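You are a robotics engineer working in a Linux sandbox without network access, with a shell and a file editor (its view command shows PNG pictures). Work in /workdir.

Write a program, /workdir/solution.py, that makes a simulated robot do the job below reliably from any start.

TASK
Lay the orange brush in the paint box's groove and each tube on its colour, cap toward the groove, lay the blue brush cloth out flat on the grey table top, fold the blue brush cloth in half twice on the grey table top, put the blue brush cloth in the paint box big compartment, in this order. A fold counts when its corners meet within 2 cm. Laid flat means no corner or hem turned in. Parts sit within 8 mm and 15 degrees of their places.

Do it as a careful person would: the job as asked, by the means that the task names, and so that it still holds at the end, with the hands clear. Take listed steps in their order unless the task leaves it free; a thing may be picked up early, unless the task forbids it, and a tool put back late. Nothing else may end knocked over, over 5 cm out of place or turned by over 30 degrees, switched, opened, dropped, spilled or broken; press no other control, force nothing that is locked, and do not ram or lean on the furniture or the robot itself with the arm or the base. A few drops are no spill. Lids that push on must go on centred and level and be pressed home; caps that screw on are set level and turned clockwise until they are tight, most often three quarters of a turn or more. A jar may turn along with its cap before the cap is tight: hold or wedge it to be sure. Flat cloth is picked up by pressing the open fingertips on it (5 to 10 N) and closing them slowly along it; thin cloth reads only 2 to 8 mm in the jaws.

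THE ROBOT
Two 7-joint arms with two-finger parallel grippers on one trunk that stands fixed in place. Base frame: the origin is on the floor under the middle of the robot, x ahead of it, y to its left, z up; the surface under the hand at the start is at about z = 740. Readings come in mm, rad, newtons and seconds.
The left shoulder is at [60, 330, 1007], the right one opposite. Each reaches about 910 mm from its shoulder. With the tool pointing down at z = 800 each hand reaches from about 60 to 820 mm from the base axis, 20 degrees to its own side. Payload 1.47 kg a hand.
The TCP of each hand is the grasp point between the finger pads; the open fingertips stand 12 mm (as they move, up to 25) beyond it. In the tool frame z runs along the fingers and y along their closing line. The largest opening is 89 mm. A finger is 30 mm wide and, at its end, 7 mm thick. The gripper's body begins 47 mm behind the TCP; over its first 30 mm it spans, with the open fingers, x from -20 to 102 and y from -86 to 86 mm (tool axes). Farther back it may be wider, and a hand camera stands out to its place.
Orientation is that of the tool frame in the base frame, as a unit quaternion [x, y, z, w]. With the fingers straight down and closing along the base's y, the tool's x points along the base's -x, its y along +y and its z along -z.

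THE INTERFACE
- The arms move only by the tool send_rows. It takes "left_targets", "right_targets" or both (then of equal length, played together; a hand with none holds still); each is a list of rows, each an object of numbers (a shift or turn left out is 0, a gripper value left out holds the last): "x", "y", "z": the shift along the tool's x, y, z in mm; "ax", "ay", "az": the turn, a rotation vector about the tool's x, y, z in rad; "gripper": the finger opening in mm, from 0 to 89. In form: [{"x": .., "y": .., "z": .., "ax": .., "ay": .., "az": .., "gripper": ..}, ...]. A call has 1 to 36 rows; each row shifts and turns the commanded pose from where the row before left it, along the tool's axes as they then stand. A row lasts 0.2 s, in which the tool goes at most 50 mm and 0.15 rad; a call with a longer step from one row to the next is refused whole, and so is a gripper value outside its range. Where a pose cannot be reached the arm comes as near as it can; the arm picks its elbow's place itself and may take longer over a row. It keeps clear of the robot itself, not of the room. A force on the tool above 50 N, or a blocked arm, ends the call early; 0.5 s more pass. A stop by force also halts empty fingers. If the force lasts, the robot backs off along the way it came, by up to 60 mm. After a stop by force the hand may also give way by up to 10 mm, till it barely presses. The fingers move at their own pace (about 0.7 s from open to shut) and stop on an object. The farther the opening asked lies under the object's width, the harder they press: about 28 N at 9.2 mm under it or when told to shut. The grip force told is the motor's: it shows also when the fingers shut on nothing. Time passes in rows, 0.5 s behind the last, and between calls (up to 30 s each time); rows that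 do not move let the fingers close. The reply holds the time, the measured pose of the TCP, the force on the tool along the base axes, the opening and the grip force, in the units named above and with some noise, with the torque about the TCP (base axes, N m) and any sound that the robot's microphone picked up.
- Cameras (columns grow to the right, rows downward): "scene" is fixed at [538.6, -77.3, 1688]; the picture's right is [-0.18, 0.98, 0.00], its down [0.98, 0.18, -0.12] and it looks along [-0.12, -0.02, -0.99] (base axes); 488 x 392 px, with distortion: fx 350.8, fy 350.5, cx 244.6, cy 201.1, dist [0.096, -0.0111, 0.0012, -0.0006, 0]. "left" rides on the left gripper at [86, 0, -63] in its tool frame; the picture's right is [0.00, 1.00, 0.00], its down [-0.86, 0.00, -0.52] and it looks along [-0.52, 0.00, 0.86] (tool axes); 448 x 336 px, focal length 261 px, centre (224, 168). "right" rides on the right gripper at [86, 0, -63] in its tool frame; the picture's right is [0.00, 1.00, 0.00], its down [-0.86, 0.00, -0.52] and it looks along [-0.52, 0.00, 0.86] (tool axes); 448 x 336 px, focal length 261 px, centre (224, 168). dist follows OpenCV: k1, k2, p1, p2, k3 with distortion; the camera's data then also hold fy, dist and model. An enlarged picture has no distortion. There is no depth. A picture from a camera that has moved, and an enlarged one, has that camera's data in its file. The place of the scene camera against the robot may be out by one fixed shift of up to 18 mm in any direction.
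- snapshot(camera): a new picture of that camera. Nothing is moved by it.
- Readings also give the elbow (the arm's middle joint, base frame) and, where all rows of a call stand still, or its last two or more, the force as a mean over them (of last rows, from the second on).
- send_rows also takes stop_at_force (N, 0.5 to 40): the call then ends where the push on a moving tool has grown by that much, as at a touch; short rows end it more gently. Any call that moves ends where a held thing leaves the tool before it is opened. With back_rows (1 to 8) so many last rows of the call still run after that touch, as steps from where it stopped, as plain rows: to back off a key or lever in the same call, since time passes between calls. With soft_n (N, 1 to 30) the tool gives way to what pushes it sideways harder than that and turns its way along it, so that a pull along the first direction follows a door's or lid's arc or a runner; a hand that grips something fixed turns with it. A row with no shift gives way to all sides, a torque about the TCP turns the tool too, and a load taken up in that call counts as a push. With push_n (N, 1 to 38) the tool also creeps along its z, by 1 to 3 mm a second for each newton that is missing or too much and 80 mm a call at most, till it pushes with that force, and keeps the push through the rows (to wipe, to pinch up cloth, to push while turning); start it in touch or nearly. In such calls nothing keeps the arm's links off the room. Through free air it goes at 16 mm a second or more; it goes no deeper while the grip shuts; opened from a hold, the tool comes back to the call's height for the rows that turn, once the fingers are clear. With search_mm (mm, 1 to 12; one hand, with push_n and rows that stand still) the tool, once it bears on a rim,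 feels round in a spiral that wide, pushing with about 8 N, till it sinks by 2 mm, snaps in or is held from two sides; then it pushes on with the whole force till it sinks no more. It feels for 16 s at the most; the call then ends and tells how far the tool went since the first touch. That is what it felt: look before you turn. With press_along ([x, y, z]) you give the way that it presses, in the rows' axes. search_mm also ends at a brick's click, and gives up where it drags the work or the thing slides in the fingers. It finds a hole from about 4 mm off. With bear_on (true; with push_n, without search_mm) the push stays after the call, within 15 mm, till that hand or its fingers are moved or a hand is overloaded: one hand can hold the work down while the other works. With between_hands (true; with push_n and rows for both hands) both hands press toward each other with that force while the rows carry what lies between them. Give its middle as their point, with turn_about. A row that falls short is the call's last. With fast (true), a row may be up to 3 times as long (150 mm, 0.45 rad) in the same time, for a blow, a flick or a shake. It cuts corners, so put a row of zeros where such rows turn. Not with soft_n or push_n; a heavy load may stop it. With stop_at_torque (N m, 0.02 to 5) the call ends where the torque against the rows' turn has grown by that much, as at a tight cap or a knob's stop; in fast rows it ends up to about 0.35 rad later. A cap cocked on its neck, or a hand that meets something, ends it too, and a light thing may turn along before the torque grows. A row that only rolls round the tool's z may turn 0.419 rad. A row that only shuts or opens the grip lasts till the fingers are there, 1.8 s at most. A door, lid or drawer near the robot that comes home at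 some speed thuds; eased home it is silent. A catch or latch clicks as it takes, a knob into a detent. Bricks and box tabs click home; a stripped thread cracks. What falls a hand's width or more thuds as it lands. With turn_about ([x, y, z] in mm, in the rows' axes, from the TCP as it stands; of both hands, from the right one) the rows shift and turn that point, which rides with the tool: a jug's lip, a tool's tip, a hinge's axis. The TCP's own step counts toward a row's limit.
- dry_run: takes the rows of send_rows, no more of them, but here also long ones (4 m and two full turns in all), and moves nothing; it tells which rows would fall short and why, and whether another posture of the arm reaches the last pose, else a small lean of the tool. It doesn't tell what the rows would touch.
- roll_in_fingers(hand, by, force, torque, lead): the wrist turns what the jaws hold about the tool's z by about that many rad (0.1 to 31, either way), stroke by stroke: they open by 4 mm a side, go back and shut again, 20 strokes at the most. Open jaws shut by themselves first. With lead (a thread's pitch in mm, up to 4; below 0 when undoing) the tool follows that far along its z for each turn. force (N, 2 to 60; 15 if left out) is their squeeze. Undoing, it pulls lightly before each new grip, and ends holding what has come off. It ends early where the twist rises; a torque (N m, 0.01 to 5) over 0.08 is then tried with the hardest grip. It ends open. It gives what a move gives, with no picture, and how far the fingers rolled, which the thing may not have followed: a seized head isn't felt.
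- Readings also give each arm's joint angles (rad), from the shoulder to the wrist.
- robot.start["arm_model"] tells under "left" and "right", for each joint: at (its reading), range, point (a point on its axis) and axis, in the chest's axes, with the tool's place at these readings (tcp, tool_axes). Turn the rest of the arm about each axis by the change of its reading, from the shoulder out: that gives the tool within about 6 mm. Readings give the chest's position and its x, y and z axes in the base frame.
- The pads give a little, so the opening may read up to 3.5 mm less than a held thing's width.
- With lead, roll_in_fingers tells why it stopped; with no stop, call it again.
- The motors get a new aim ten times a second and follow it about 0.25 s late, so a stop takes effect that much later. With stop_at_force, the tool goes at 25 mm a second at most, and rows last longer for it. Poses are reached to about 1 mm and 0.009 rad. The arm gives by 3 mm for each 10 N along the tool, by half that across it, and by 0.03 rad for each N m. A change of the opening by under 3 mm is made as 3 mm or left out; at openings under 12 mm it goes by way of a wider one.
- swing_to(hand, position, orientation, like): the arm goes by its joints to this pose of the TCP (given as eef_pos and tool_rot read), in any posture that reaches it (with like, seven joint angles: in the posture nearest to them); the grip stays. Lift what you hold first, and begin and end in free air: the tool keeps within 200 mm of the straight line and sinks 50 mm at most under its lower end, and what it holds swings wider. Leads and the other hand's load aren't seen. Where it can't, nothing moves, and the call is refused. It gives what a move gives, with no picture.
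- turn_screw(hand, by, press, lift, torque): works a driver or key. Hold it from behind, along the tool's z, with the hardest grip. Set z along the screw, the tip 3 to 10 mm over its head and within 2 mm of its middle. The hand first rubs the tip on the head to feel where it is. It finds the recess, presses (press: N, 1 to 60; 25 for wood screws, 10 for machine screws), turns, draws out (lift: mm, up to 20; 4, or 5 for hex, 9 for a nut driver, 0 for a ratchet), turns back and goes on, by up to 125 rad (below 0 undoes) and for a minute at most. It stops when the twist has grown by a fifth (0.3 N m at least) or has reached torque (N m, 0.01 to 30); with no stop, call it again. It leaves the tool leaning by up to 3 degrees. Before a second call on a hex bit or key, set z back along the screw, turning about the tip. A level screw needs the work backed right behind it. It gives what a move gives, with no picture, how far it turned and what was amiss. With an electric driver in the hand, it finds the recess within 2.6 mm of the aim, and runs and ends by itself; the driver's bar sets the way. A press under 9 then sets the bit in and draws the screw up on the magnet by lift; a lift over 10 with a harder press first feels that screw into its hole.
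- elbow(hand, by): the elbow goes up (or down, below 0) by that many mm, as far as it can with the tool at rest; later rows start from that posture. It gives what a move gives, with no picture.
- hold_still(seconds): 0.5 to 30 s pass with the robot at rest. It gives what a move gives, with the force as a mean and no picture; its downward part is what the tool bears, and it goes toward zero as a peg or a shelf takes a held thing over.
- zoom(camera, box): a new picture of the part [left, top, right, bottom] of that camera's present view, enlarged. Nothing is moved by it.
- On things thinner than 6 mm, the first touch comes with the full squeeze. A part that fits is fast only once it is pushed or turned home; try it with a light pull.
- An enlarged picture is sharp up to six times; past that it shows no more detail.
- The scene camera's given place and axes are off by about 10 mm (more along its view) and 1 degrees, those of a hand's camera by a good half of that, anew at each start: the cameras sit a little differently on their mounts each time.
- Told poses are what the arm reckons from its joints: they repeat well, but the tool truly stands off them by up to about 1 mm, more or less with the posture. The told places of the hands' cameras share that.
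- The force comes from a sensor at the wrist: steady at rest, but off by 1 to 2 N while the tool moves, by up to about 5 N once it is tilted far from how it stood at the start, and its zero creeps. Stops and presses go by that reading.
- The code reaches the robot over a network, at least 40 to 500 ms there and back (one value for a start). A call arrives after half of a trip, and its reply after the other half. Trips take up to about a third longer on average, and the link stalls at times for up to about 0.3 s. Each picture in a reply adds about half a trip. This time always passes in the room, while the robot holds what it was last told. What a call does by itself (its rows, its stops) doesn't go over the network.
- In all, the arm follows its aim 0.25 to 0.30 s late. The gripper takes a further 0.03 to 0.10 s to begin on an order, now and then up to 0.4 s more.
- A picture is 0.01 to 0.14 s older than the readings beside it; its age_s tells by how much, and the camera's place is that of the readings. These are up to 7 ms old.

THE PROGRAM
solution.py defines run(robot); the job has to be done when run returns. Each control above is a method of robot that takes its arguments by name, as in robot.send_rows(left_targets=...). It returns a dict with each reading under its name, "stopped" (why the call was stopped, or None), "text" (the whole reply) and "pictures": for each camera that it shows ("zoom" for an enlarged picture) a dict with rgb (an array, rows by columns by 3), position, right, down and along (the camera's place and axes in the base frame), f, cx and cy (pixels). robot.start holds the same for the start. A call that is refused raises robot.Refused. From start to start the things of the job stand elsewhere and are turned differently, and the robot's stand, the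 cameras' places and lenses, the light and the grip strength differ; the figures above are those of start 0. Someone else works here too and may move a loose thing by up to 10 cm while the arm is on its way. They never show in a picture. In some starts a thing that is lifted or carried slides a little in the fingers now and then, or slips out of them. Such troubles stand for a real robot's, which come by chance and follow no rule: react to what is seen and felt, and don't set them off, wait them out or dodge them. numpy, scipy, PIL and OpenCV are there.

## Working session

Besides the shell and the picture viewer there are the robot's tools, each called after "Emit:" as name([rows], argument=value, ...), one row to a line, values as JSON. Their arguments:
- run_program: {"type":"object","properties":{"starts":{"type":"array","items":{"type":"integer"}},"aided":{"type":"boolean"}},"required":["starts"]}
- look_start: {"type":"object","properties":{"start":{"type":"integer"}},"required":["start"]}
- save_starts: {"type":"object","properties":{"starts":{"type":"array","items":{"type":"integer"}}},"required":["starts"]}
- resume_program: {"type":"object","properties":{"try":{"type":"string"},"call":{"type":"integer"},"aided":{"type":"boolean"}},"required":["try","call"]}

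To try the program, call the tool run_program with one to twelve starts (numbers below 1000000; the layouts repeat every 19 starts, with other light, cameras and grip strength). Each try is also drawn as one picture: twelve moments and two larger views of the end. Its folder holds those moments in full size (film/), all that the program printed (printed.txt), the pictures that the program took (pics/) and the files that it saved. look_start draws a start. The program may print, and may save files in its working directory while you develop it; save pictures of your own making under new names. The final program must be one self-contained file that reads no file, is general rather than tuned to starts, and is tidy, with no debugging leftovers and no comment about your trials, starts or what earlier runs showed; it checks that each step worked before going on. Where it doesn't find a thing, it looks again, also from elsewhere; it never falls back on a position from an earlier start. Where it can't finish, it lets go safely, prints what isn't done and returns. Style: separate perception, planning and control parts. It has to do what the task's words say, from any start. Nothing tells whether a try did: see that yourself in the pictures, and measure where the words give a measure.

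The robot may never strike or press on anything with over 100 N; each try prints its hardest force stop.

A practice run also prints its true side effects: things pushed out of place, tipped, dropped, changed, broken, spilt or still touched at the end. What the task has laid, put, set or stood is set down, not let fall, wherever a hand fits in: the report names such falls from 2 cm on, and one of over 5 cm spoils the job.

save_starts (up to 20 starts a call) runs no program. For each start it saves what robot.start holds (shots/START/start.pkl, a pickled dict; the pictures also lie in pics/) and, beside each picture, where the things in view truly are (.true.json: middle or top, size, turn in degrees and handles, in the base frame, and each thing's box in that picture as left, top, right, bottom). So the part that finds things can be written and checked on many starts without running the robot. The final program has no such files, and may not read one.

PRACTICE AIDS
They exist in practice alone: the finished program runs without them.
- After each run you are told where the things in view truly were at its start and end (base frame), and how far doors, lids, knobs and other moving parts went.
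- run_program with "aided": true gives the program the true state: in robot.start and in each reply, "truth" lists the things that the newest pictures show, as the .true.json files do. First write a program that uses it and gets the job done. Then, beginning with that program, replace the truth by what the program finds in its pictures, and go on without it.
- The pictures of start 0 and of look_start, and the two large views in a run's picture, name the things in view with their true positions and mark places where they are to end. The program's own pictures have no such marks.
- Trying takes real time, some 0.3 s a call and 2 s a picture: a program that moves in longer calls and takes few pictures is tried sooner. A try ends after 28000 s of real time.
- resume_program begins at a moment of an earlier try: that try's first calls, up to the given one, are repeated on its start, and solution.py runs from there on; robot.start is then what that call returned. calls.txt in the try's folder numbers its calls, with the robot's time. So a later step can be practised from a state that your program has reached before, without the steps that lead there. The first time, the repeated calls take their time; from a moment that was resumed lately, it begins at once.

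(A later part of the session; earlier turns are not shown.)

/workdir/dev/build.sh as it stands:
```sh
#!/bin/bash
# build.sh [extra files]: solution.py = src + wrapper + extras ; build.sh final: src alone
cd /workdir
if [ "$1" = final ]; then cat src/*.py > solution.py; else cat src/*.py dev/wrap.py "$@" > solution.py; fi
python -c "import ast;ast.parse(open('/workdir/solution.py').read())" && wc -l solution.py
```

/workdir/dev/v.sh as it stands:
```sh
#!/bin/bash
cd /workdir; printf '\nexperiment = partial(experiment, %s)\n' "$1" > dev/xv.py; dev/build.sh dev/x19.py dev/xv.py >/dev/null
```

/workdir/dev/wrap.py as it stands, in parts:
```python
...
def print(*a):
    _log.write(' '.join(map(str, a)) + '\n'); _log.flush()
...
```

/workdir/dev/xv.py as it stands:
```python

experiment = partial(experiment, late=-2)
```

Emit:
resume_program(try="088_start403", call=144)

```text
start 403: the program ran to its end; ended at 370 s after 7 calls; force stops 0; side effects: brush cloth is still touched; picture: runs/092_start403/film.png
truly, at the start (base frame, mm): white small tube middle [548.0, 246.0, 754.0], turned -90.0 degrees; yellow small tube middle [444.0, 114.0, 754.0], turned 90.0 degrees; red small tube middle [548.0, 115.0, 754.0], turned 90.0 degrees; green small tube middle [444.0, 246.0, 754.0], turned -90.0 degrees; blue small tube middle [496.0, 114.0, 754.0], turned 90.0 degrees; black small tube middle [496.0, 246.0, 754.0], turned -90.0 degrees; blue brush cloth middle [736.0, 174.0, 746.0], its own corners [[571.0, 346.0, 761.0], [543.0, 53.0, 766.0], [896.0, 6.0, 741.0], [926.0, 307.0, 741.0]], 100% lying open; grey table top top [573.0, -270.0, 740.0], turned 90.0 degrees; paint box big compartment top [512.0, 180.0, 746.0], turned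 -90.0 degrees; canvas key middle [493.0, 419.0, 759.0], turned -180.0 degrees; canvas key middle [441.0, 419.0, 759.0], turned -180.0 degrees; canvas key middle [493.0, 499.0, 759.0], turned -180.0 degrees; canvas key middle [441.0, 499.0, 759.0], turned -180.0 degrees; canvas key middle [389.0, 419.0, 759.0], turned -180.0 degrees; key rest middle [415.0, 455.0, 748.0], turned -90.0 degrees; canvas key middle [389.0, 499.0, 759.0], turned -180.0 degrees
truly, at the end (base frame, mm): white small tube middle [324.0, 286.0, 754.0], turned -3.0 degrees; yellow small tube middle [324.0, 247.0, 754.0], turned 0.0 degrees; black small tube middle [325.0, 76.0, 754.0], turned 5.0 degrees; orange brush middle [398.0, 176.0, 752.0], turned -90.0 degrees; blue brush cloth middle [467.0, -158.0, 744.0], its own corners [[307.0, -2.0, 741.0], [303.0, -305.0, 741.0], [622.0, -308.0, 741.0], [621.0, -6.0, 741.0]], 91% lying open; grey table top top [573.0, -270.0, 740.0], turned 90.0 degrees; paint box big compartment top [512.0, 181.0, 746.0], turned -90.0 degrees; paint box middle [438.0, 181.0, 753.0], turned -90.0 degrees; yellow t-shirt middle [644.0, -430.0, 775.0], its own corners (two of the hem, then the upper outer ends) [[564.0, -425.0, 742.0], [639.0, -407.0, 741.0], [661.0, -528.0, 741.0], [583.0, -357.0, 743.0]], the middle of its top edge [736.0, -482.0, 742.0], 17% lying open; folded t-shirt middle [394.0, -688.0, 750.0], turned -91.0 degrees; folded t-shirt middle [385.0, -693.0, 771.0], turned -89.0 degrees
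l F8.5 x-7 y1 lean[-1, -1] | r F5.7 x-3 y-10 lean[6, 0]
t 3.9 l F7.1 x-3 y1 lean[1, -4] | r F8.1 x-3 y-3 lean[7, -1]
left 2.3 [2, 4, 5, 4] right 2.3 [-4, -6, -5, -4]
```

```bash
cd /workdir; dev/v.sh "late=-2"
```

```text
(no output)
```

Emit:
resume_program(try="088_start403", call=144)

```text
start 403: the program ran to its end; ended at 370 s after 7 calls; force stops 0; side effects: brush cloth is still touched; picture: runs/093_start403/film.png
truly, at the start (base frame, mm): white small tube middle [548.0, 246.0, 754.0], turned -90.0 degrees; yellow small tube middle [444.0, 114.0, 754.0], turned 90.0 degrees; red small tube middle [548.0, 115.0, 754.0], turned 90.0 degrees; green small tube middle [444.0, 246.0, 754.0], turned -90.0 degrees; blue small tube middle [496.0, 114.0, 754.0], turned 90.0 degrees; black small tube middle [496.0, 246.0, 754.0], turned -90.0 degrees; blue brush cloth middle [736.0, 174.0, 746.0], its own corners [[571.0, 346.0, 761.0], [543.0, 53.0, 766.0], [896.0, 6.0, 741.0], [926.0, 307.0, 741.0]], 100% lying open; grey table top top [573.0, -270.0, 740.0], turned 90.0 degrees; paint box big compartment top [512.0, 180.0, 746.0], turned -90.0 degrees; canvas key middle [493.0, 419.0, 759.0], turned -180.0 degrees; canvas key middle [441.0, 419.0, 759.0], turned -180.0 degrees; canvas key middle [493.0, 499.0, 759.0], turned -180.0 degrees; canvas key middle [441.0, 499.0, 759.0], turned -180.0 degrees; canvas key middle [389.0, 419.0, 759.0], turned -180.0 degrees; key rest middle [415.0, 455.0, 748.0], turned -90.0 degrees; canvas key middle [389.0, 499.0, 759.0], turned -180.0 degrees
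truly, at the end (base frame, mm): white small tube middle [324.0, 286.0, 754.0], turned -3.0 degrees; yellow small tube middle [324.0, 247.0, 754.0], turned 0.0 degrees; black small tube middle [325.0, 76.0, 754.0], turned 5.0 degrees; orange brush middle [398.0, 176.0, 752.0], turned -90.0 degrees; blue brush cloth middle [466.0, -158.0, 744.0], its own corners [[307.0, 0.0, 741.0], [302.0, -303.0, 741.0], [623.0, -305.0, 741.0], [610.0, -4.0, 741.0]], 89% lying open; grey table top top [573.0, -270.0, 740.0], turned 90.0 degrees; paint box big compartment top [512.0, 181.0, 746.0], turned -90.0 degrees; paint box middle [438.0, 181.0, 753.0], turned -90.0 degrees; yellow t-shirt middle [644.0, -430.0, 775.0], its own corners (two of the hem, then the upper outer ends) [[564.0, -425.0, 742.0], [639.0, -407.0, 741.0], [661.0, -528.0, 741.0], [583.0, -357.0, 743.0]], the middle of its top edge [736.0, -482.0, 742.0], 17% lying open; folded t-shirt middle [394.0, -688.0, 750.0], turned -91.0 degrees; folded t-shirt middle [385.0, -693.0, 771.0], turned -89.0 degrees
l F8.5 x-7 y1 lean[-1, -1] | r F5.7 x-3 y-10 lean[6, 0]
t 4.1 l F5.7 x-0 y-2 lean[6, -3] | r F7.7 x2 y-7 lean[4, 1]
left 2.3 [26, 24, 21, 10] right 2.3 [-4, -5, -5, -4]
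```

```bash
cd /workdir; dev/v.sh "late=4"
```

```text
(no output)
```

Emit:
resume_program(try="088_start403", call=144)

```text
start 403: the program ran to its end; ended at 375 s after 7 calls; force stops 0; side effects: brush cloth is still touched; picture: runs/094_start403/film.png
truly, at the start (base frame, mm): white small tube middle [548.0, 246.0, 754.0], turned -90.0 degrees; yellow small tube middle [444.0, 114.0, 754.0], turned 90.0 degrees; red small tube middle [548.0, 115.0, 754.0], turned 90.0 degrees; green small tube middle [444.0, 246.0, 754.0], turned -90.0 degrees; blue small tube middle [496.0, 114.0, 754.0], turned 90.0 degrees; black small tube middle [496.0, 246.0, 754.0], turned -90.0 degrees; blue brush cloth middle [736.0, 174.0, 746.0], its own corners [[571.0, 346.0, 761.0], [543.0, 53.0, 766.0], [896.0, 6.0, 741.0], [926.0, 307.0, 741.0]], 100% lying open; grey table top top [573.0, -270.0, 740.0], turned 90.0 degrees; paint box big compartment top [512.0, 180.0, 746.0], turned -90.0 degrees; canvas key middle [493.0, 419.0, 759.0], turned -180.0 degrees; canvas key middle [441.0, 419.0, 759.0], turned -180.0 degrees; canvas key middle [493.0, 499.0, 759.0], turned -180.0 degrees; canvas key middle [441.0, 499.0, 759.0], turned -180.0 degrees; canvas key middle [389.0, 419.0, 759.0], turned -180.0 degrees; key rest middle [415.0, 455.0, 748.0], turned -90.0 degrees; canvas key middle [389.0, 499.0, 759.0], turned -180.0 degrees
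truly, at the end (base frame, mm): white small tube middle [324.0, 286.0, 754.0], turned -3.0 degrees; yellow small tube middle [324.0, 247.0, 754.0], turned 0.0 degrees; black small tube middle [325.0, 76.0, 754.0], turned 5.0 degrees; orange brush middle [398.0, 176.0, 752.0], turned -90.0 degrees; blue brush cloth middle [467.0, -158.0, 743.0], its own corners [[306.0, -2.0, 741.0], [302.0, -305.0, 741.0], [622.0, -308.0, 741.0], [621.0, -5.0, 741.0]], 91% lying open; grey table top top [573.0, -270.0, 740.0], turned 90.0 degrees; paint box big compartment top [512.0, 181.0, 746.0], turned -90.0 degrees; paint box middle [438.0, 181.0, 753.0], turned -90.0 degrees; yellow t-shirt middle [644.0, -430.0, 775.0], its own corners (two of the hem, then the upper outer ends) [[564.0, -425.0, 742.0], [639.0, -407.0, 741.0], [661.0, -528.0, 741.0], [583.0, -357.0, 743.0]], the middle of its top edge [736.0, -482.0, 742.0], 17% lying open; folded t-shirt middle [394.0, -688.0, 750.0], turned -91.0 degrees; folded t-shirt middle [385.0, -693.0, 771.0], turned -89.0 degrees
l F7.0 x-5 y2 lean[0, 0] | r F6.2 x-1 y-7 lean[1, -1]
t 9.7 l F6.8 x1 y3 lean[3, -3] | r F8.4 x3 y-10 lean[7, 1]
left 2.3 [3, 4, 5, 5] right 2.3 [-4, -5, -5, -4]
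```

```bash
cd /workdir; dev/v.sh "late=-1"
```

```text
(no output)
```

Emit:
resume_program(try="088_start403", call=144)

```text
start 403: the program ran to its end; ended at 370 s after 7 calls; force stops 0; side effects: brush cloth is still touched; picture: runs/095_start403/film.png
truly, at the start (base frame, mm): white small tube middle [548.0, 246.0, 754.0], turned -90.0 degrees; yellow small tube middle [444.0, 114.0, 754.0], turned 90.0 degrees; red small tube middle [548.0, 115.0, 754.0], turned 90.0 degrees; green small tube middle [444.0, 246.0, 754.0], turned -90.0 degrees; blue small tube middle [496.0, 114.0, 754.0], turned 90.0 degrees; black small tube middle [496.0, 246.0, 754.0], turned -90.0 degrees; blue brush cloth middle [736.0, 174.0, 746.0], its own corners [[571.0, 346.0, 761.0], [543.0, 53.0, 766.0], [896.0, 6.0, 741.0], [926.0, 307.0, 741.0]], 100% lying open; grey table top top [573.0, -270.0, 740.0], turned 90.0 degrees; paint box big compartment top [512.0, 180.0, 746.0], turned -90.0 degrees; canvas key middle [493.0, 419.0, 759.0], turned -180.0 degrees; canvas key middle [441.0, 419.0, 759.0], turned -180.0 degrees; canvas key middle [493.0, 499.0, 759.0], turned -180.0 degrees; canvas key middle [441.0, 499.0, 759.0], turned -180.0 degrees; canvas key middle [389.0, 419.0, 759.0], turned -180.0 degrees; key rest middle [415.0, 455.0, 748.0], turned -90.0 degrees; canvas key middle [389.0, 499.0, 759.0], turned -180.0 degrees
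truly, at the end (base frame, mm): white small tube middle [324.0, 286.0, 754.0], turned -3.0 degrees; yellow small tube middle [324.0, 247.0, 754.0], turned 0.0 degrees; black small tube middle [325.0, 76.0, 754.0], turned 5.0 degrees; orange brush middle [398.0, 176.0, 752.0], turned -90.0 degrees; blue brush cloth middle [465.0, -157.0, 743.0], its own corners [[307.0, 2.0, 741.0], [301.0, -302.0, 741.0], [623.0, -303.0, 741.0], [608.0, -2.0, 741.0]], 89% lying open; grey table top top [573.0, -270.0, 740.0], turned 90.0 degrees; paint box big compartment top [512.0, 181.0, 746.0], turned -90.0 degrees; paint box middle [438.0, 181.0, 753.0], turned -90.0 degrees; yellow t-shirt middle [644.0, -430.0, 775.0], its own corners (two of the hem, then the upper outer ends) [[564.0, -425.0, 742.0], [639.0, -407.0, 741.0], [661.0, -528.0, 741.0], [583.0, -357.0, 743.0]], the middle of its top edge [736.0, -482.0, 742.0], 17% lying open; folded t-shirt middle [394.0, -688.0, 750.0], turned -91.0 degrees; folded t-shirt middle [385.0, -693.0, 771.0], turned -89.0 degrees
l F7.0 x-5 y2 lean[0, 0] | r F6.2 x-1 y-7 lean[1, -1]
t 3.9 l F7.4 x-0 y0 lean[3, -3] | r F7.4 x3 y-3 lean[0, 0]
left 2.3 [28, 24, 20, 10] right 2.3 [-2, -4, -4, -4]
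```

```bash
cd /workdir; dev/v.sh "late=2"
```

```text
(no output)
```

Emit:
resume_program(try="086_start367", call=52)

```text
start 367: the program ran to its end; ended at 135 s after 7 calls; force stops 0; side effects: brush cloth is still touched; picture: runs/096_start367/film.png
truly, at the start (base frame, mm): white small tube middle [548.0, 246.0, 754.0], turned -90.0 degrees; yellow small tube middle [444.0, 114.0, 754.0], turned 90.0 degrees; red small tube middle [548.0, 115.0, 754.0], turned 90.0 degrees; green small tube middle [444.0, 246.0, 754.0], turned -90.0 degrees; blue small tube middle [496.0, 114.0, 754.0], turned 90.0 degrees; black small tube middle [496.0, 246.0, 754.0], turned -90.0 degrees; blue brush cloth middle [738.0, 120.0, 745.0], its own corners [[575.0, 291.0, 748.0], [542.0, 3.0, 741.0], [900.0, -44.0, 741.0], [925.0, 257.0, 741.0]], 100% lying open; grey table top top [573.0, -270.0, 740.0], turned 90.0 degrees; paint box big compartment top [512.0, 180.0, 746.0], turned -90.0 degrees; canvas key middle [441.0, 419.0, 759.0], turned -180.0 degrees; canvas key middle [493.0, 419.0, 759.0], turned -180.0 degrees; canvas key middle [389.0, 419.0, 759.0], turned -180.0 degrees; canvas key middle [337.0, 419.0, 759.0], turned -180.0 degrees; key rest middle [415.0, 455.0, 748.0], turned -90.0 degrees; canvas key middle [441.0, 499.0, 759.0], turned -180.0 degrees; canvas key middle [493.0, 499.0, 759.0], turned -180.0 degrees
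truly, at the end (base frame, mm): white small tube middle [548.0, 246.0, 754.0], turned -90.0 degrees; yellow small tube middle [444.0, 114.0, 754.0], turned 90.0 degrees; red small tube middle [548.0, 115.0, 754.0], turned 90.0 degrees; green small tube middle [444.0, 246.0, 754.0], turned -90.0 degrees; blue small tube middle [496.0, 114.0, 754.0], turned 90.0 degrees; black small tube middle [496.0, 246.0, 754.0], turned -90.0 degrees; orange brush middle [589.0, 181.0, 752.0], turned -90.0 degrees; blue brush cloth middle [464.0, -154.0, 744.0], its own corners [[304.0, 2.0, 741.0], [302.0, -301.0, 741.0], [623.0, -300.0, 741.0], [605.0, 3.0, 741.0]], 89% lying open; grey table top top [573.0, -270.0, 740.0], turned 90.0 degrees; paint box big compartment top [512.0, 180.0, 746.0], turned -90.0 degrees; paint box middle [438.0, 180.0, 753.0], turned -90.0 degrees; yellow t-shirt middle [644.0, -430.0, 775.0], its own corners (two of the hem, then the upper outer ends) [[564.0, -425.0, 742.0], [639.0, -407.0, 741.0], [661.0, -528.0, 741.0], [583.0, -357.0, 743.0]], the middle of its top edge [736.0, -482.0, 742.0], 17% lying open; folded t-shirt middle [394.0, -688.0, 750.0], turned -91.0 degrees; folded t-shirt middle [385.0, -693.0, 771.0], turned -89.0 degrees; canvas key middle [441.0, 419.0, 759.0], turned -180.0 degrees; canvas key middle [493.0, 419.0, 759.0], turned -180.0 degrees
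l F7.8 x-12 y-1 lean[1, -1] | r F7.5 x-15 y-9 lean[0, -3]
t 5.3 l F6.6 x0 y-9 lean[6, -9] | r F5.8 x-2 y-16 lean[8, 0]
left 2.4 [30, 24, 18, 6] right 2.4 [-4, -4, -4, -4]
```

```bash
cd /workdir; dev/v.sh "late=-2"
```

```text
(no output)
```

Emit:
resume_program(try="086_start367", call=52)

```text
start 367: the program ran to its end; ended at 140 s after 7 calls; force stops 0; side effects: brush cloth is still touched; picture: runs/097_start367/film.png
truly, at the start (base frame, mm): white small tube middle [548.0, 246.0, 754.0], turned -90.0 degrees; yellow small tube middle [444.0, 114.0, 754.0], turned 90.0 degrees; red small tube middle [548.0, 115.0, 754.0], turned 90.0 degrees; green small tube middle [444.0, 246.0, 754.0], turned -90.0 degrees; blue small tube middle [496.0, 114.0, 754.0], turned 90.0 degrees; black small tube middle [496.0, 246.0, 754.0], turned -90.0 degrees; blue brush cloth middle [738.0, 120.0, 745.0], its own corners [[575.0, 291.0, 748.0], [542.0, 3.0, 741.0], [900.0, -44.0, 741.0], [925.0, 257.0, 741.0]], 100% lying open; grey table top top [573.0, -270.0, 740.0], turned 90.0 degrees; paint box big compartment top [512.0, 180.0, 746.0], turned -90.0 degrees; canvas key middle [441.0, 419.0, 759.0], turned -180.0 degrees; canvas key middle [493.0, 419.0, 759.0], turned -180.0 degrees; canvas key middle [389.0, 419.0, 759.0], turned -180.0 degrees; canvas key middle [337.0, 419.0, 759.0], turned -180.0 degrees; key rest middle [415.0, 455.0, 748.0], turned -90.0 degrees; canvas key middle [441.0, 499.0, 759.0], turned -180.0 degrees; canvas key middle [493.0, 499.0, 759.0], turned -180.0 degrees
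truly, at the end (base frame, mm): white small tube middle [548.0, 246.0, 754.0], turned -90.0 degrees; yellow small tube middle [444.0, 114.0, 754.0], turned 90.0 degrees; red small tube middle [548.0, 115.0, 754.0], turned 90.0 degrees; green small tube middle [444.0, 246.0, 754.0], turned -90.0 degrees; blue small tube middle [496.0, 114.0, 754.0], turned 90.0 degrees; black small tube middle [496.0, 246.0, 754.0], turned -90.0 degrees; orange brush middle [589.0, 181.0, 752.0], turned -90.0 degrees; blue brush cloth middle [465.0, -154.0, 743.0], its own corners [[303.0, 1.0, 741.0], [302.0, -301.0, 741.0], [622.0, -302.0, 741.0], [615.0, 1.0, 741.0]], 90% lying open; grey table top top [573.0, -270.0, 740.0], turned 90.0 degrees; paint box big compartment top [512.0, 180.0, 746.0], turned -90.0 degrees; paint box middle [438.0, 180.0, 753.0], turned -90.0 degrees; yellow t-shirt middle [644.0, -430.0, 775.0], its own corners (two of the hem, then the upper outer ends) [[564.0, -425.0, 742.0], [639.0, -407.0, 741.0], [661.0, -528.0, 741.0], [583.0, -357.0, 743.0]], the middle of its top edge [736.0, -482.0, 742.0], 17% lying open; folded t-shirt middle [394.0, -688.0, 750.0], turned -91.0 degrees; folded t-shirt middle [385.0, -693.0, 771.0], turned -89.0 degrees; canvas key middle [441.0, 419.0, 759.0], turned -180.0 degrees; canvas key middle [493.0, 419.0, 759.0], turned -180.0 degrees
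l F8.2 x-13 y-2 lean[1, -1] | r F8.0 x-19 y-11 lean[1, -4]
t 9.7 l F6.6 x6 y-9 lean[4, -7] | r F7.2 x-8 y-17 lean[8, -3]
left 2.4 [14, 8, 6, 4] right 2.4 [-4, -5, -5, -6]
```

```bash
cd /workdir; dev/v.sh "dx=-3"
```

```text
(no output)
```

Emit:
resume_program(try="086_start367", call=52)

```text
start 367: the program ran to its end; ended at 139 s after 7 calls; force stops 0; side effects: brush cloth is still touched; picture: runs/098_start367/film.png
truly, at the start (base frame, mm): white small tube middle [548.0, 246.0, 754.0], turned -90.0 degrees; yellow small tube middle [444.0, 114.0, 754.0], turned 90.0 degrees; red small tube middle [548.0, 115.0, 754.0], turned 90.0 degrees; green small tube middle [444.0, 246.0, 754.0], turned -90.0 degrees; blue small tube middle [496.0, 114.0, 754.0], turned 90.0 degrees; black small tube middle [496.0, 246.0, 754.0], turned -90.0 degrees; blue brush cloth middle [738.0, 120.0, 745.0], its own corners [[575.0, 291.0, 748.0], [542.0, 3.0, 741.0], [900.0, -44.0, 741.0], [925.0, 257.0, 741.0]], 100% lying open; grey table top top [573.0, -270.0, 740.0], turned 90.0 degrees; paint box big compartment top [512.0, 180.0, 746.0], turned -90.0 degrees; canvas key middle [441.0, 419.0, 759.0], turned -180.0 degrees; canvas key middle [493.0, 419.0, 759.0], turned -180.0 degrees; canvas key middle [389.0, 419.0, 759.0], turned -180.0 degrees; canvas key middle [337.0, 419.0, 759.0], turned -180.0 degrees; key rest middle [415.0, 455.0, 748.0], turned -90.0 degrees; canvas key middle [441.0, 499.0, 759.0], turned -180.0 degrees; canvas key middle [493.0, 499.0, 759.0], turned -180.0 degrees
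truly, at the end (base frame, mm): white small tube middle [548.0, 246.0, 754.0], turned -90.0 degrees; yellow small tube middle [444.0, 114.0, 754.0], turned 90.0 degrees; red small tube middle [548.0, 115.0, 754.0], turned 90.0 degrees; green small tube middle [444.0, 246.0, 754.0], turned -90.0 degrees; blue small tube middle [496.0, 114.0, 754.0], turned 90.0 degrees; black small tube middle [496.0, 246.0, 754.0], turned -90.0 degrees; orange brush middle [589.0, 181.0, 752.0], turned -90.0 degrees; blue brush cloth middle [465.0, -155.0, 743.0], its own corners [[303.0, 1.0, 741.0], [304.0, -302.0, 741.0], [623.0, -301.0, 741.0], [609.0, 1.0, 741.0]], 89% lying open; grey table top top [573.0, -270.0, 740.0], turned 90.0 degrees; paint box big compartment top [512.0, 180.0, 746.0], turned -90.0 degrees; paint box middle [438.0, 180.0, 753.0], turned -90.0 degrees; yellow t-shirt middle [644.0, -430.0, 775.0], its own corners (two of the hem, then the upper outer ends) [[564.0, -425.0, 742.0], [639.0, -407.0, 741.0], [661.0, -528.0, 741.0], [583.0, -357.0, 743.0]], the middle of its top edge [736.0, -482.0, 742.0], 17% lying open; folded t-shirt middle [394.0, -688.0, 750.0], turned -91.0 degrees; folded t-shirt middle [385.0, -693.0, 771.0], turned -89.0 degrees; canvas key middle [441.0, 419.0, 759.0], turned -180.0 degrees; canvas key middle [493.0, 419.0, 759.0], turned -180.0 degrees
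l F6.9 x-11 y-6 lean[1, -1] | r F8.2 x-20 y-11 lean[1, -4]
t 8.9 l F6.7 x3 y-9 lean[8, -6] | r F5.7 x-7 y-12 lean[11, 3]
left 2.4 [14, 6, 4, 6] right 2.4 [-4, -4, -5, -6]
```

```bash
cd /workdir; dev/v.sh "dy=3"
```

```text
(no output)
```

Emit:
resume_program(try="086_start367", call=52)

```text
start 367: the program ran to its end; ended at 134 s after 7 calls; force stops 0; side effects: brush cloth is still touched; picture: runs/099_start367/film.png
truly, at the start (base frame, mm): white small tube middle [548.0, 246.0, 754.0], turned -90.0 degrees; yellow small tube middle [444.0, 114.0, 754.0], turned 90.0 degrees; red small tube middle [548.0, 115.0, 754.0], turned 90.0 degrees; green small tube middle [444.0, 246.0, 754.0], turned -90.0 degrees; blue small tube middle [496.0, 114.0, 754.0], turned 90.0 degrees; black small tube middle [496.0, 246.0, 754.0], turned -90.0 degrees; blue brush cloth middle [738.0, 120.0, 745.0], its own corners [[575.0, 291.0, 748.0], [542.0, 3.0, 741.0], [900.0, -44.0, 741.0], [925.0, 257.0, 741.0]], 100% lying open; grey table top top [573.0, -270.0, 740.0], turned 90.0 degrees; paint box big compartment top [512.0, 180.0, 746.0], turned -90.0 degrees; canvas key middle [441.0, 419.0, 759.0], turned -180.0 degrees; canvas key middle [493.0, 419.0, 759.0], turned -180.0 degrees; canvas key middle [389.0, 419.0, 759.0], turned -180.0 degrees; canvas key middle [337.0, 419.0, 759.0], turned -180.0 degrees; key rest middle [415.0, 455.0, 748.0], turned -90.0 degrees; canvas key middle [441.0, 499.0, 759.0], turned -180.0 degrees; canvas key middle [493.0, 499.0, 759.0], turned -180.0 degrees
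truly, at the end (base frame, mm): white small tube middle [548.0, 246.0, 754.0], turned -90.0 degrees; yellow small tube middle [444.0, 114.0, 754.0], turned 90.0 degrees; red small tube middle [548.0, 115.0, 754.0], turned 90.0 degrees; green small tube middle [444.0, 246.0, 754.0], turned -90.0 degrees; blue small tube middle [496.0, 114.0, 754.0], turned 90.0 degrees; black small tube middle [496.0, 246.0, 754.0], turned -90.0 degrees; orange brush middle [589.0, 181.0, 752.0], turned -90.0 degrees; blue brush cloth middle [465.0, -155.0, 744.0], its own corners [[303.0, 0.0, 741.0], [303.0, -302.0, 741.0], [622.0, -304.0, 741.0], [618.0, -1.0, 741.0]], 91% lying open; grey table top top [573.0, -270.0, 740.0], turned 90.0 degrees; paint box big compartment top [512.0, 180.0, 746.0], turned -90.0 degrees; paint box middle [438.0, 180.0, 753.0], turned -90.0 degrees; yellow t-shirt middle [644.0, -430.0, 775.0], its own corners (two of the hem, then the upper outer ends) [[564.0, -425.0, 742.0], [639.0, -407.0, 741.0], [661.0, -528.0, 741.0], [583.0, -357.0, 743.0]], the middle of its top edge [736.0, -482.0, 742.0], 17% lying open; folded t-shirt middle [394.0, -688.0, 750.0], turned -91.0 degrees; folded t-shirt middle [385.0, -693.0, 771.0], turned -89.0 degrees; canvas key middle [441.0, 419.0, 759.0], turned -180.0 degrees; canvas key middle [493.0, 419.0, 759.0], turned -180.0 degrees
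l F8.3 x-12 y-2 lean[1, -1] | r F8.6 x-20 y-8 lean[0, -3]
t 4.3 l F6.9 x-1 y-13 lean[3, -3] | r F6.5 x-7 y-15 lean[1, -1]
left 2.4 [4, 4, 4, 4] right 2.4 [-4, -4, -6, -6]
```

```bash
cd /workdir; dev/v.sh "dy=-3"
```

```text
(no output)
```

Emit:
resume_program(try="086_start367", call=52)

```text
start 367: the program ran to its end; ended at 134 s after 7 calls; force stops 0; side effects: brush cloth is still touched; picture: runs/100_start367/film.png
truly, at the start (base frame, mm): white small tube middle [548.0, 246.0, 754.0], turned -90.0 degrees; yellow small tube middle [444.0, 114.0, 754.0], turned 90.0 degrees; red small tube middle [548.0, 115.0, 754.0], turned 90.0 degrees; green small tube middle [444.0, 246.0, 754.0], turned -90.0 degrees; blue small tube middle [496.0, 114.0, 754.0], turned 90.0 degrees; black small tube middle [496.0, 246.0, 754.0], turned -90.0 degrees; blue brush cloth middle [738.0, 120.0, 745.0], its own corners [[575.0, 291.0, 748.0], [542.0, 3.0, 741.0], [900.0, -44.0, 741.0], [925.0, 257.0, 741.0]], 100% lying open; grey table top top [573.0, -270.0, 740.0], turned 90.0 degrees; paint box big compartment top [512.0, 180.0, 746.0], turned -90.0 degrees; canvas key middle [441.0, 419.0, 759.0], turned -180.0 degrees; canvas key middle [493.0, 419.0, 759.0], turned -180.0 degrees; canvas key middle [389.0, 419.0, 759.0], turned -180.0 degrees; canvas key middle [337.0, 419.0, 759.0], turned -180.0 degrees; key rest middle [415.0, 455.0, 748.0], turned -90.0 degrees; canvas key middle [441.0, 499.0, 759.0], turned -180.0 degrees; canvas key middle [493.0, 499.0, 759.0], turned -180.0 degrees
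truly, at the end (base frame, mm): white small tube middle [548.0, 246.0, 754.0], turned -90.0 degrees; yellow small tube middle [444.0, 114.0, 754.0], turned 90.0 degrees; red small tube middle [548.0, 115.0, 754.0], turned 90.0 degrees; green small tube middle [444.0, 246.0, 754.0], turned -90.0 degrees; blue small tube middle [496.0, 114.0, 754.0], turned 90.0 degrees; black small tube middle [496.0, 246.0, 754.0], turned -90.0 degrees; orange brush middle [589.0, 181.0, 752.0], turned -90.0 degrees; blue brush cloth middle [465.0, -154.0, 743.0], its own corners [[305.0, 3.0, 741.0], [303.0, -300.0, 741.0], [622.0, -303.0, 741.0], [613.0, -1.0, 741.0]], 90% lying open; grey table top top [573.0, -270.0, 740.0], turned 90.0 degrees; paint box big compartment top [512.0, 180.0, 746.0], turned -90.0 degrees; paint box middle [438.0, 180.0, 753.0], turned -90.0 degrees; yellow t-shirt middle [644.0, -430.0, 775.0], its own corners (two of the hem, then the upper outer ends) [[564.0, -425.0, 742.0], [639.0, -407.0, 741.0], [661.0, -528.0, 741.0], [583.0, -357.0, 743.0]], the middle of its top edge [736.0, -482.0, 742.0], 17% lying open; folded t-shirt middle [394.0, -688.0, 750.0], turned -91.0 degrees; folded t-shirt middle [385.0, -693.0, 771.0], turned -89.0 degrees
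l F7.9 x-14 y-1 lean[1, -1] | r F6.7 x-20 y-9 lean[1, -4]
t 4.3 l F8.8 x-2 y-7 lean[6, -3] | r F5.5 x-2 y-12 lean[4, 1]
left 2.4 [12, 6, 4, 5] right 2.4 [-4, -6, -6, -7]
```

```bash
cd /workdir; cat > dev/li.py <<'E'
import sys, glob, re
import numpy as np
for pre in sys.argv[1:]:
  for d in sorted(glob.glob(f'/workdir/runs/{pre}_start*')):
    try: L=open(d+'/log.txt').read().split('\n')
    except: continue
    P=[k for k in range(len(L)-1) if L[k].startswith('PINCH left') and L[k+1].startswith('PINCH right')]
    for n,k in enumerate(P):
        T=[l for l in L[:k] if l.startswith('TRUE')]
        if not T: continue
        C=np.array(eval(re.search(r'(\[\[.*?\]\])',T[-1])[1]),float)[:,:2]
        C=C[np.argsort(C[:,1])]; Rr,Ll=C[:2].mean(0),C[2:].mean(0)
        g=lambda l:[np.array(eval(x)) for x in re.findall(r'\[-?\d+\.\d+, -?\d+\.\d+, -?\d+\.\d+\]',l)]
        b=g(L[k-3]); o=re.findall(r'o=(\S+)',L[k-4])
        if not b or len(b)<4: continue
        lop=''.join(l[14] for l in L[k:k+5] if 'lopsided' in l) or '-'
        print(round(float(o[0])/8)*8,lop,d[-12:-9],d[-3:],'n',n,'L dx %.1f in %.1f'%(b[0][0]-Ll[0],Ll[1]-b[0][1]),'R dx %.1f in %.1f'%(b[2][0]-Rr[0],b[2][1]-Rr[1]))
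E
python dev/li.py 067 077 085 086 089 | sort -k1,2 -k10,10n
```

```text
48 - 067 316 n 5 L dx -42.4 in 16.8 R dx -41.4 in 19.0
48 - 067 361 n 10 L dx -1.6 in 21.5 R dx 1.0 in 20.9
48 - 067 361 n 11 L dx -46.2 in 18.2 R dx -26.3 in 25.4
48 - 067 361 n 13 L dx -34.7 in 2.1 R dx -41.6 in 16.4
48 - 067 361 n 5 L dx -44.9 in 21.0 R dx -40.5 in 19.2
48 - 067 367 n 1 L dx -32.1 in 16.5 R dx -39.4 in 20.0
48 - 067 371 n 1 L dx -42.6 in 14.5 R dx -42.7 in 19.5
48 - 077 312 n 0 L dx -0.4 in 22.1 R dx 1.1 in 21.7
48 - 077 328 n 0 L dx -3.0 in 22.9 R dx 0.5 in 22.8
48 - 077 343 n 0 L dx 1.7 in 25.1 R dx 1.3 in 22.8
48 - 077 348 n 0 L dx 1.6 in 22.1 R dx 2.1 in 25.4
48 - 077 362 n 0 L dx 1.0 in 23.9 R dx 0.9 in 22.4
48 - 077 364 n 0 L dx 1.3 in 24.1 R dx 0.2 in 22.0
48 - 077 367 n 0 L dx 0.1 in 22.9 R dx -0.6 in 25.0
48 - 077 368 n 0 L dx -0.9 in 21.7 R dx 1.1 in 25.3
48 - 077 371 n 0 L dx 3.1 in 20.6 R dx 2.5 in 26.8
48 - 085 328 n 0 L dx -1.4 in 21.6 R dx 0.4 in 22.9
48 - 085 361 n 0 L dx 0.1 in 24.9 R dx 1.0 in 23.1
48 - 085 366 n 0 L dx -3.8 in 21.8 R dx -3.3 in 22.4
48 - 085 369 n 0 L dx 0.4 in 21.9 R dx -0.4 in 22.2
48 - 085 373 n 0 L dx 0.1 in 21.8 R dx 0.6 in 26.5
48 - 085 375 n 0 L dx 0.1 in 21.2 R dx 1.6 in 24.4
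48 - 085 380 n 0 L dx 1.0 in 21.1 R dx 1.3 in 25.7
48 - 085 383 n 0 L dx -0.2 in 22.9 R dx 1.1 in 24.6
48 - 086 361 n 0 L dx -3.3 in 23.6 R dx -1.2 in 23.4
48 - 086 366 n 0 L dx -2.8 in 22.6 R dx -3.5 in 22.0
48 - 086 371 n 0 L dx 0.3 in 20.6 R dx 1.5 in 27.9
48 - 086 375 n 0 L dx -0.8 in 20.3 R dx 1.5 in 25.5
48 - 086 383 n 0 L dx 1.0 in 22.8 R dx 2.2 in 24.3
48 l 077 315 n 0 L dx -0.4 in 23.8 R dx -0.7 in 22.3
48 l 077 316 n 0 L dx 0.3 in 22.7 R dx 1.4 in 24.0
48 l 077 361 n 0 L dx -0.9 in 23.3 R dx 0.4 in 22.4
48 l 085 364 n 0 L dx -1.1 in 24.9 R dx 0.9 in 24.1
48 l 085 367 n 0 L dx -0.1 in 23.8 R dx -0.6 in 21.9
48 l 085 371 n 0 L dx 1.1 in 21.1 R dx 0.9 in 24.3
48 l 085 378 n 0 L dx -1.3 in 25.1 R dx 0.7 in 22.7
48 l 086 367 n 0 L dx -1.6 in 24.3 R dx 0.0 in 24.5
48 l 086 373 n 0 L dx 1.2 in 22.8 R dx 1.4 in 25.8
48 l 086 378 n 0 L dx -1.1 in 24.2 R dx 0.0 in 21.0
48 r 067 361 n 6 L dx -2.2 in 22.1 R dx 1.3 in 21.7
48 r 067 361 n 7 L dx -3.1 in 20.7 R dx 2.1 in 20.5
48 r 067 361 n 8 L dx -3.8 in 23.6 R dx 1.5 in 21.1
48 r 067 361 n 9 L dx -2.7 in 24.8 R dx 2.7 in 20.5
56 - 067 316 n 4 L dx 1.8 in 18.7 R dx 0.8 in 14.8
56 - 067 361 n 12 L dx -1.2 in 14.6 R dx 2.0 in 13.1
56 - 067 361 n 4 L dx -1.9 in 16.7 R dx 1.1 in 16.1
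56 - 067 367 n 0 L dx -0.7 in 15.0 R dx -0.8 in 16.7
56 - 067 371 n 0 L dx 0.7 in 14.2 R dx 1.8 in 17.9
56 - 085 364 n 2 L dx -0.4 in 15.8 R dx 1.3 in 16.5
56 - 089 386 n 1 L dx 3.5 in 17.6 R dx 2.7 in 15.0
56 - 089 393 n 1 L dx 2.4 in 16.0 R dx 4.9 in 14.8
56 - 089 403 n 1 L dx 1.8 in 15.8 R dx 0.6 in 14.7
56 - 089 407 n 1 L dx 1.2 in 15.9 R dx -0.7 in 15.1
56 r 067 316 n 0 L dx 0.7 in 18.2 R dx -1.6 in 13.9
56 r 067 316 n 1 L dx 0.6 in 18.2 R dx -0.1 in 14.7
56 r 067 316 n 2 L dx 0.7 in 17.3 R dx 0.0 in 13.9
56 r 067 316 n 3 L dx 0.5 in 19.1 R dx 1.2 in 15.2
56 r 067 361 n 0 L dx -0.6 in 16.6 R dx -0.1 in 14.6
56 r 067 361 n 1 L dx -0.7 in 15.3 R dx 1.2 in 15.0
56 r 067 361 n 2 L dx -1.4 in 15.9 R dx 0.6 in 16.1
56 r 067 361 n 3 L dx -0.3 in 16.4 R dx 1.0 in 16.2
64 - 077 315 n 1 L dx 1.0 in 22.6 R dx -0.5 in 22.6
64 - 077 316 n 1 L dx -0.3 in 24.1 R dx 0.9 in 23.3
64 - 077 361 n 1 L dx -0.5 in 22.6 R dx 0.9 in 22.5
64 - 085 367 n 1 L dx 0.0 in 24.0 R dx 0.4 in 22.6
64 - 085 371 n 1 L dx 0.0 in 21.3 R dx 1.9 in 25.0
64 - 085 378 n 1 L dx -0.4 in 23.7 R dx -0.1 in 21.7
64 - 086 367 n 1 L dx -1.6 in 23.4 R dx -1.0 in 21.4
64 - 086 373 n 1 L dx 0.2 in 22.3 R dx 2.2 in 26.6
64 - 086 378 n 1 L dx -1.6 in 23.4 R dx 0.9 in 22.7
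64 - 089 373 n 0 L dx 2.7 in 21.4 R dx -1.2 in 23.8
64 - 089 391 n 0 L dx 1.2 in 24.4 R dx -0.2 in 20.6
64 - 089 395 n 0 L dx 0.2 in 23.7 R dx -1.6 in 21.7
64 - 089 397 n 0 L dx 1.1 in 25.3 R dx -0.6 in 21.3
64 - 089 400 n 0 L dx 0.5 in 22.1 R dx 1.6 in 25.2
64 - 089 401 n 0 L dx 0.1 in 21.9 R dx -0.2 in 24.5
64 - 089 402 n 0 L dx 1.0 in 22.6 R dx 1.9 in 23.2
64 - 089 408 n 0 L dx 0.2 in 21.4 R dx 0.4 in 24.0
64 l 085 364 n 1 L dx -1.2 in 24.3 R dx 1.2 in 20.5
64 l 089 386 n 0 L dx 3.7 in 24.6 R dx 0.2 in 22.5
64 l 089 393 n 0 L dx 2.9 in 23.5 R dx 3.1 in 21.5
64 l 089 407 n 0 L dx 2.1 in 22.6 R dx -2.6 in 22.9
64 r 089 403 n 0 L dx 2.0 in 23.8 R dx 0.5 in 23.6
```

```bash
cd /workdir; dev/v.sh "dy=5"
```

```text
(no output)
```

Emit:
resume_program(try="086_start367", call=52)

```text
start 367: the program ran to its end; ended at 135 s after 7 calls; force stops 0; side effects: brush cloth is still touched; picture: runs/101_start367/film.png
truly, at the start (base frame, mm): white small tube middle [548.0, 246.0, 754.0], turned -90.0 degrees; yellow small tube middle [444.0, 114.0, 754.0], turned 90.0 degrees; red small tube middle [548.0, 115.0, 754.0], turned 90.0 degrees; green small tube middle [444.0, 246.0, 754.0], turned -90.0 degrees; blue small tube middle [496.0, 114.0, 754.0], turned 90.0 degrees; black small tube middle [496.0, 246.0, 754.0], turned -90.0 degrees; blue brush cloth middle [738.0, 120.0, 745.0], its own corners [[575.0, 291.0, 748.0], [542.0, 3.0, 741.0], [900.0, -44.0, 741.0], [925.0, 257.0, 741.0]], 100% lying open; grey table top top [573.0, -270.0, 740.0], turned 90.0 degrees; paint box big compartment top [512.0, 180.0, 746.0], turned -90.0 degrees; canvas key middle [441.0, 419.0, 759.0], turned -180.0 degrees; canvas key middle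 [493.0, 419.0, 759.0], turned -180.0 degrees; canvas key middle [389.0, 419.0, 759.0], turned -180.0 degrees; canvas key middle [337.0, 419.0, 759.0], turned -180.0 degrees; key rest middle [415.0, 455.0, 748.0], turned -90.0 degrees; canvas key middle [441.0, 499.0, 759.0], turned -180.0 degrees; canvas key middle [493.0, 499.0, 759.0], turned -180.0 degrees
truly, at the end (base frame, mm): white small tube middle [548.0, 246.0, 754.0], turned -90.0 degrees; yellow small tube middle [444.0, 114.0, 754.0], turned 90.0 degrees; red small tube middle [548.0, 115.0, 754.0], turned 90.0 degrees; green small tube middle [444.0, 246.0, 754.0], turned -90.0 degrees; blue small tube middle [496.0, 114.0, 754.0], turned 90.0 degrees; black small tube middle [496.0, 246.0, 754.0], turned -90.0 degrees; orange brush middle [589.0, 181.0, 752.0], turned -90.0 degrees; blue brush cloth middle [466.0, -155.0, 743.0], its own corners [[303.0, 0.0, 741.0], [303.0, -303.0, 741.0], [622.0, -304.0, 741.0], [618.0, -1.0, 741.0]], 91% lying open; grey table top top [573.0, -270.0, 740.0], turned 90.0 degrees; paint box big compartment top [512.0, 180.0, 746.0], turned -90.0 degrees; paint box middle [438.0, 180.0, 753.0], turned -90.0 degrees; yellow t-shirt middle [644.0, -430.0, 775.0], its own corners (two of the hem, then the upper outer ends) [[564.0, -425.0, 742.0], [639.0, -407.0, 741.0], [661.0, -528.0, 741.0], [583.0, -357.0, 743.0]], the middle of its top edge [736.0, -482.0, 742.0], 17% lying open; folded t-shirt middle [394.0, -688.0, 750.0], turned -91.0 degrees; folded t-shirt middle [385.0, -693.0, 771.0], turned -89.0 degrees; canvas key middle [441.0, 419.0, 759.0], turned -180.0 degrees; canvas key middle [493.0, 419.0, 759.0], turned -180.0 degrees
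l F8.2 x-11 y-6 lean[1, -1] | r F8.6 x-19 y-12 lean[0, -3]
t 4.5 l F7.5 x-3 y-5 lean[4, -7] | r F7.5 x-6 y-8 lean[4, -1]
left 2.4 [4, 4, 4, 4] right 2.4 [-4, -5, -6, -5]
```

```bash
cd /workdir; dev/v.sh "dy=7.5, late=-1"
```

```text
(no output)
```

Emit:
resume_program(try="086_start367", call=52)

```text
start 367: the program ran to its end; ended at 135 s after 7 calls; force stops 0; side effects: brush cloth is still touched; picture: runs/102_start367/film.png
truly, at the start (base frame, mm): white small tube middle [548.0, 246.0, 754.0], turned -90.0 degrees; yellow small tube middle [444.0, 114.0, 754.0], turned 90.0 degrees; red small tube middle [548.0, 115.0, 754.0], turned 90.0 degrees; green small tube middle [444.0, 246.0, 754.0], turned -90.0 degrees; blue small tube middle [496.0, 114.0, 754.0], turned 90.0 degrees; black small tube middle [496.0, 246.0, 754.0], turned -90.0 degrees; blue brush cloth middle [738.0, 120.0, 745.0], its own corners [[575.0, 291.0, 748.0], [542.0, 3.0, 741.0], [900.0, -44.0, 741.0], [925.0, 257.0, 741.0]], 100% lying open; grey table top top [573.0, -270.0, 740.0], turned 90.0 degrees; paint box big compartment top [512.0, 180.0, 746.0], turned -90.0 degrees; canvas key middle [441.0, 419.0, 759.0], turned -180.0 degrees; canvas key middle [493.0, 419.0, 759.0], turned -180.0 degrees; canvas key middle [389.0, 419.0, 759.0], turned -180.0 degrees; canvas key middle [337.0, 419.0, 759.0], turned -180.0 degrees; key rest middle [415.0, 455.0, 748.0], turned -90.0 degrees; canvas key middle [441.0, 499.0, 759.0], turned -180.0 degrees; canvas key middle [493.0, 499.0, 759.0], turned -180.0 degrees
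truly, at the end (base frame, mm): white small tube middle [548.0, 246.0, 754.0], turned -90.0 degrees; yellow small tube middle [444.0, 114.0, 754.0], turned 90.0 degrees; red small tube middle [548.0, 115.0, 754.0], turned 90.0 degrees; green small tube middle [444.0, 246.0, 754.0], turned -90.0 degrees; blue small tube middle [496.0, 114.0, 754.0], turned 90.0 degrees; black small tube middle [496.0, 246.0, 754.0], turned -90.0 degrees; orange brush middle [589.0, 181.0, 752.0], turned -90.0 degrees; blue brush cloth middle [466.0, -155.0, 744.0], its own corners [[303.0, 0.0, 741.0], [304.0, -302.0, 741.0], [622.0, -304.0, 741.0], [618.0, -1.0, 741.0]], 92% lying open; grey table top top [573.0, -270.0, 740.0], turned 90.0 degrees; paint box big compartment top [512.0, 180.0, 746.0], turned -90.0 degrees; paint box middle [438.0, 180.0, 753.0], turned -90.0 degrees; yellow t-shirt middle [644.0, -430.0, 775.0], its own corners (two of the hem, then the upper outer ends) [[564.0, -425.0, 742.0], [639.0, -407.0, 741.0], [661.0, -528.0, 741.0], [583.0, -357.0, 743.0]], the middle of its top edge [736.0, -482.0, 742.0], 17% lying open; folded t-shirt middle [394.0, -688.0, 750.0], turned -91.0 degrees; folded t-shirt middle [385.0, -693.0, 771.0], turned -89.0 degrees; canvas key middle [441.0, 419.0, 759.0], turned -180.0 degrees; canvas key middle [493.0, 419.0, 759.0], turned -180.0 degrees
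l F7.2 x-8 y-10 lean[1, -1] | r F6.9 x-20 y-10 lean[1, -4]
t 4.7 l F7.5 x-3 y-6 lean[1, -7] | r F5.4 x-7 y-13 lean[8, 3]
left 2.4 [3, 4, 4, 4] right 2.4 [-4, -5, -6, -6]
```

```bash
cd /workdir; dev/v.sh "dy=4, late=-1"
```

```text
(no output)
```

Emit:
resume_program(try="088_start403", call=144)

```text
start 403: the program ran to its end; ended at 370 s after 7 calls; force stops 0; side effects: brush cloth is still touched; picture: runs/103_start403/film.png
truly, at the start (base frame, mm): white small tube middle [548.0, 246.0, 754.0], turned -90.0 degrees; yellow small tube middle [444.0, 114.0, 754.0], turned 90.0 degrees; red small tube middle [548.0, 115.0, 754.0], turned 90.0 degrees; green small tube middle [444.0, 246.0, 754.0], turned -90.0 degrees; blue small tube middle [496.0, 114.0, 754.0], turned 90.0 degrees; black small tube middle [496.0, 246.0, 754.0], turned -90.0 degrees; blue brush cloth middle [736.0, 174.0, 746.0], its own corners [[571.0, 346.0, 761.0], [543.0, 53.0, 766.0], [896.0, 6.0, 741.0], [926.0, 307.0, 741.0]], 100% lying open; grey table top top [573.0, -270.0, 740.0], turned 90.0 degrees; paint box big compartment top [512.0, 180.0, 746.0], turned -90.0 degrees; canvas key middle [493.0, 419.0, 759.0], turned -180.0 degrees; canvas key middle [441.0, 419.0, 759.0], turned -180.0 degrees; canvas key middle [493.0, 499.0, 759.0], turned -180.0 degrees; canvas key middle [441.0, 499.0, 759.0], turned -180.0 degrees; canvas key middle [389.0, 419.0, 759.0], turned -180.0 degrees; key rest middle [415.0, 455.0, 748.0], turned -90.0 degrees; canvas key middle [389.0, 499.0, 759.0], turned -180.0 degrees
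truly, at the end (base frame, mm): white small tube middle [324.0, 286.0, 754.0], turned -3.0 degrees; yellow small tube middle [324.0, 247.0, 754.0], turned 0.0 degrees; black small tube middle [325.0, 76.0, 754.0], turned 5.0 degrees; orange brush middle [398.0, 176.0, 752.0], turned -90.0 degrees; blue brush cloth middle [466.0, -158.0, 743.0], its own corners [[305.0, -1.0, 741.0], [302.0, -304.0, 741.0], [621.0, -308.0, 741.0], [621.0, -6.0, 741.0]], 91% lying open; grey table top top [573.0, -270.0, 740.0], turned 90.0 degrees; paint box big compartment top [512.0, 181.0, 746.0], turned -90.0 degrees; paint box middle [438.0, 181.0, 753.0], turned -90.0 degrees; yellow t-shirt middle [644.0, -430.0, 775.0], its own corners (two of the hem, then the upper outer ends) [[564.0, -425.0, 742.0], [639.0, -407.0, 741.0], [661.0, -528.0, 741.0], [583.0, -357.0, 743.0]], the middle of its top edge [736.0, -482.0, 742.0], 17% lying open; folded t-shirt middle [394.0, -688.0, 750.0], turned -91.0 degrees; folded t-shirt middle [385.0, -693.0, 771.0], turned -89.0 degrees; canvas key middle [441.0, 419.0, 759.0], turned -180.0 degrees; canvas key middle [493.0, 419.0, 759.0], turned -180.0 degrees
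l F6.9 x-7 y-1 lean[0, 0] | r F6.0 x-4 y-5 lean[3, 0]
t 4.3 l F7.5 x-1 y6 lean[7, -4] | r F7.2 x3 y-5 lean[6, 3]
left 2.3 [4, 4, 6, 6] right 2.3 [-6, -6, -6, -4]
```

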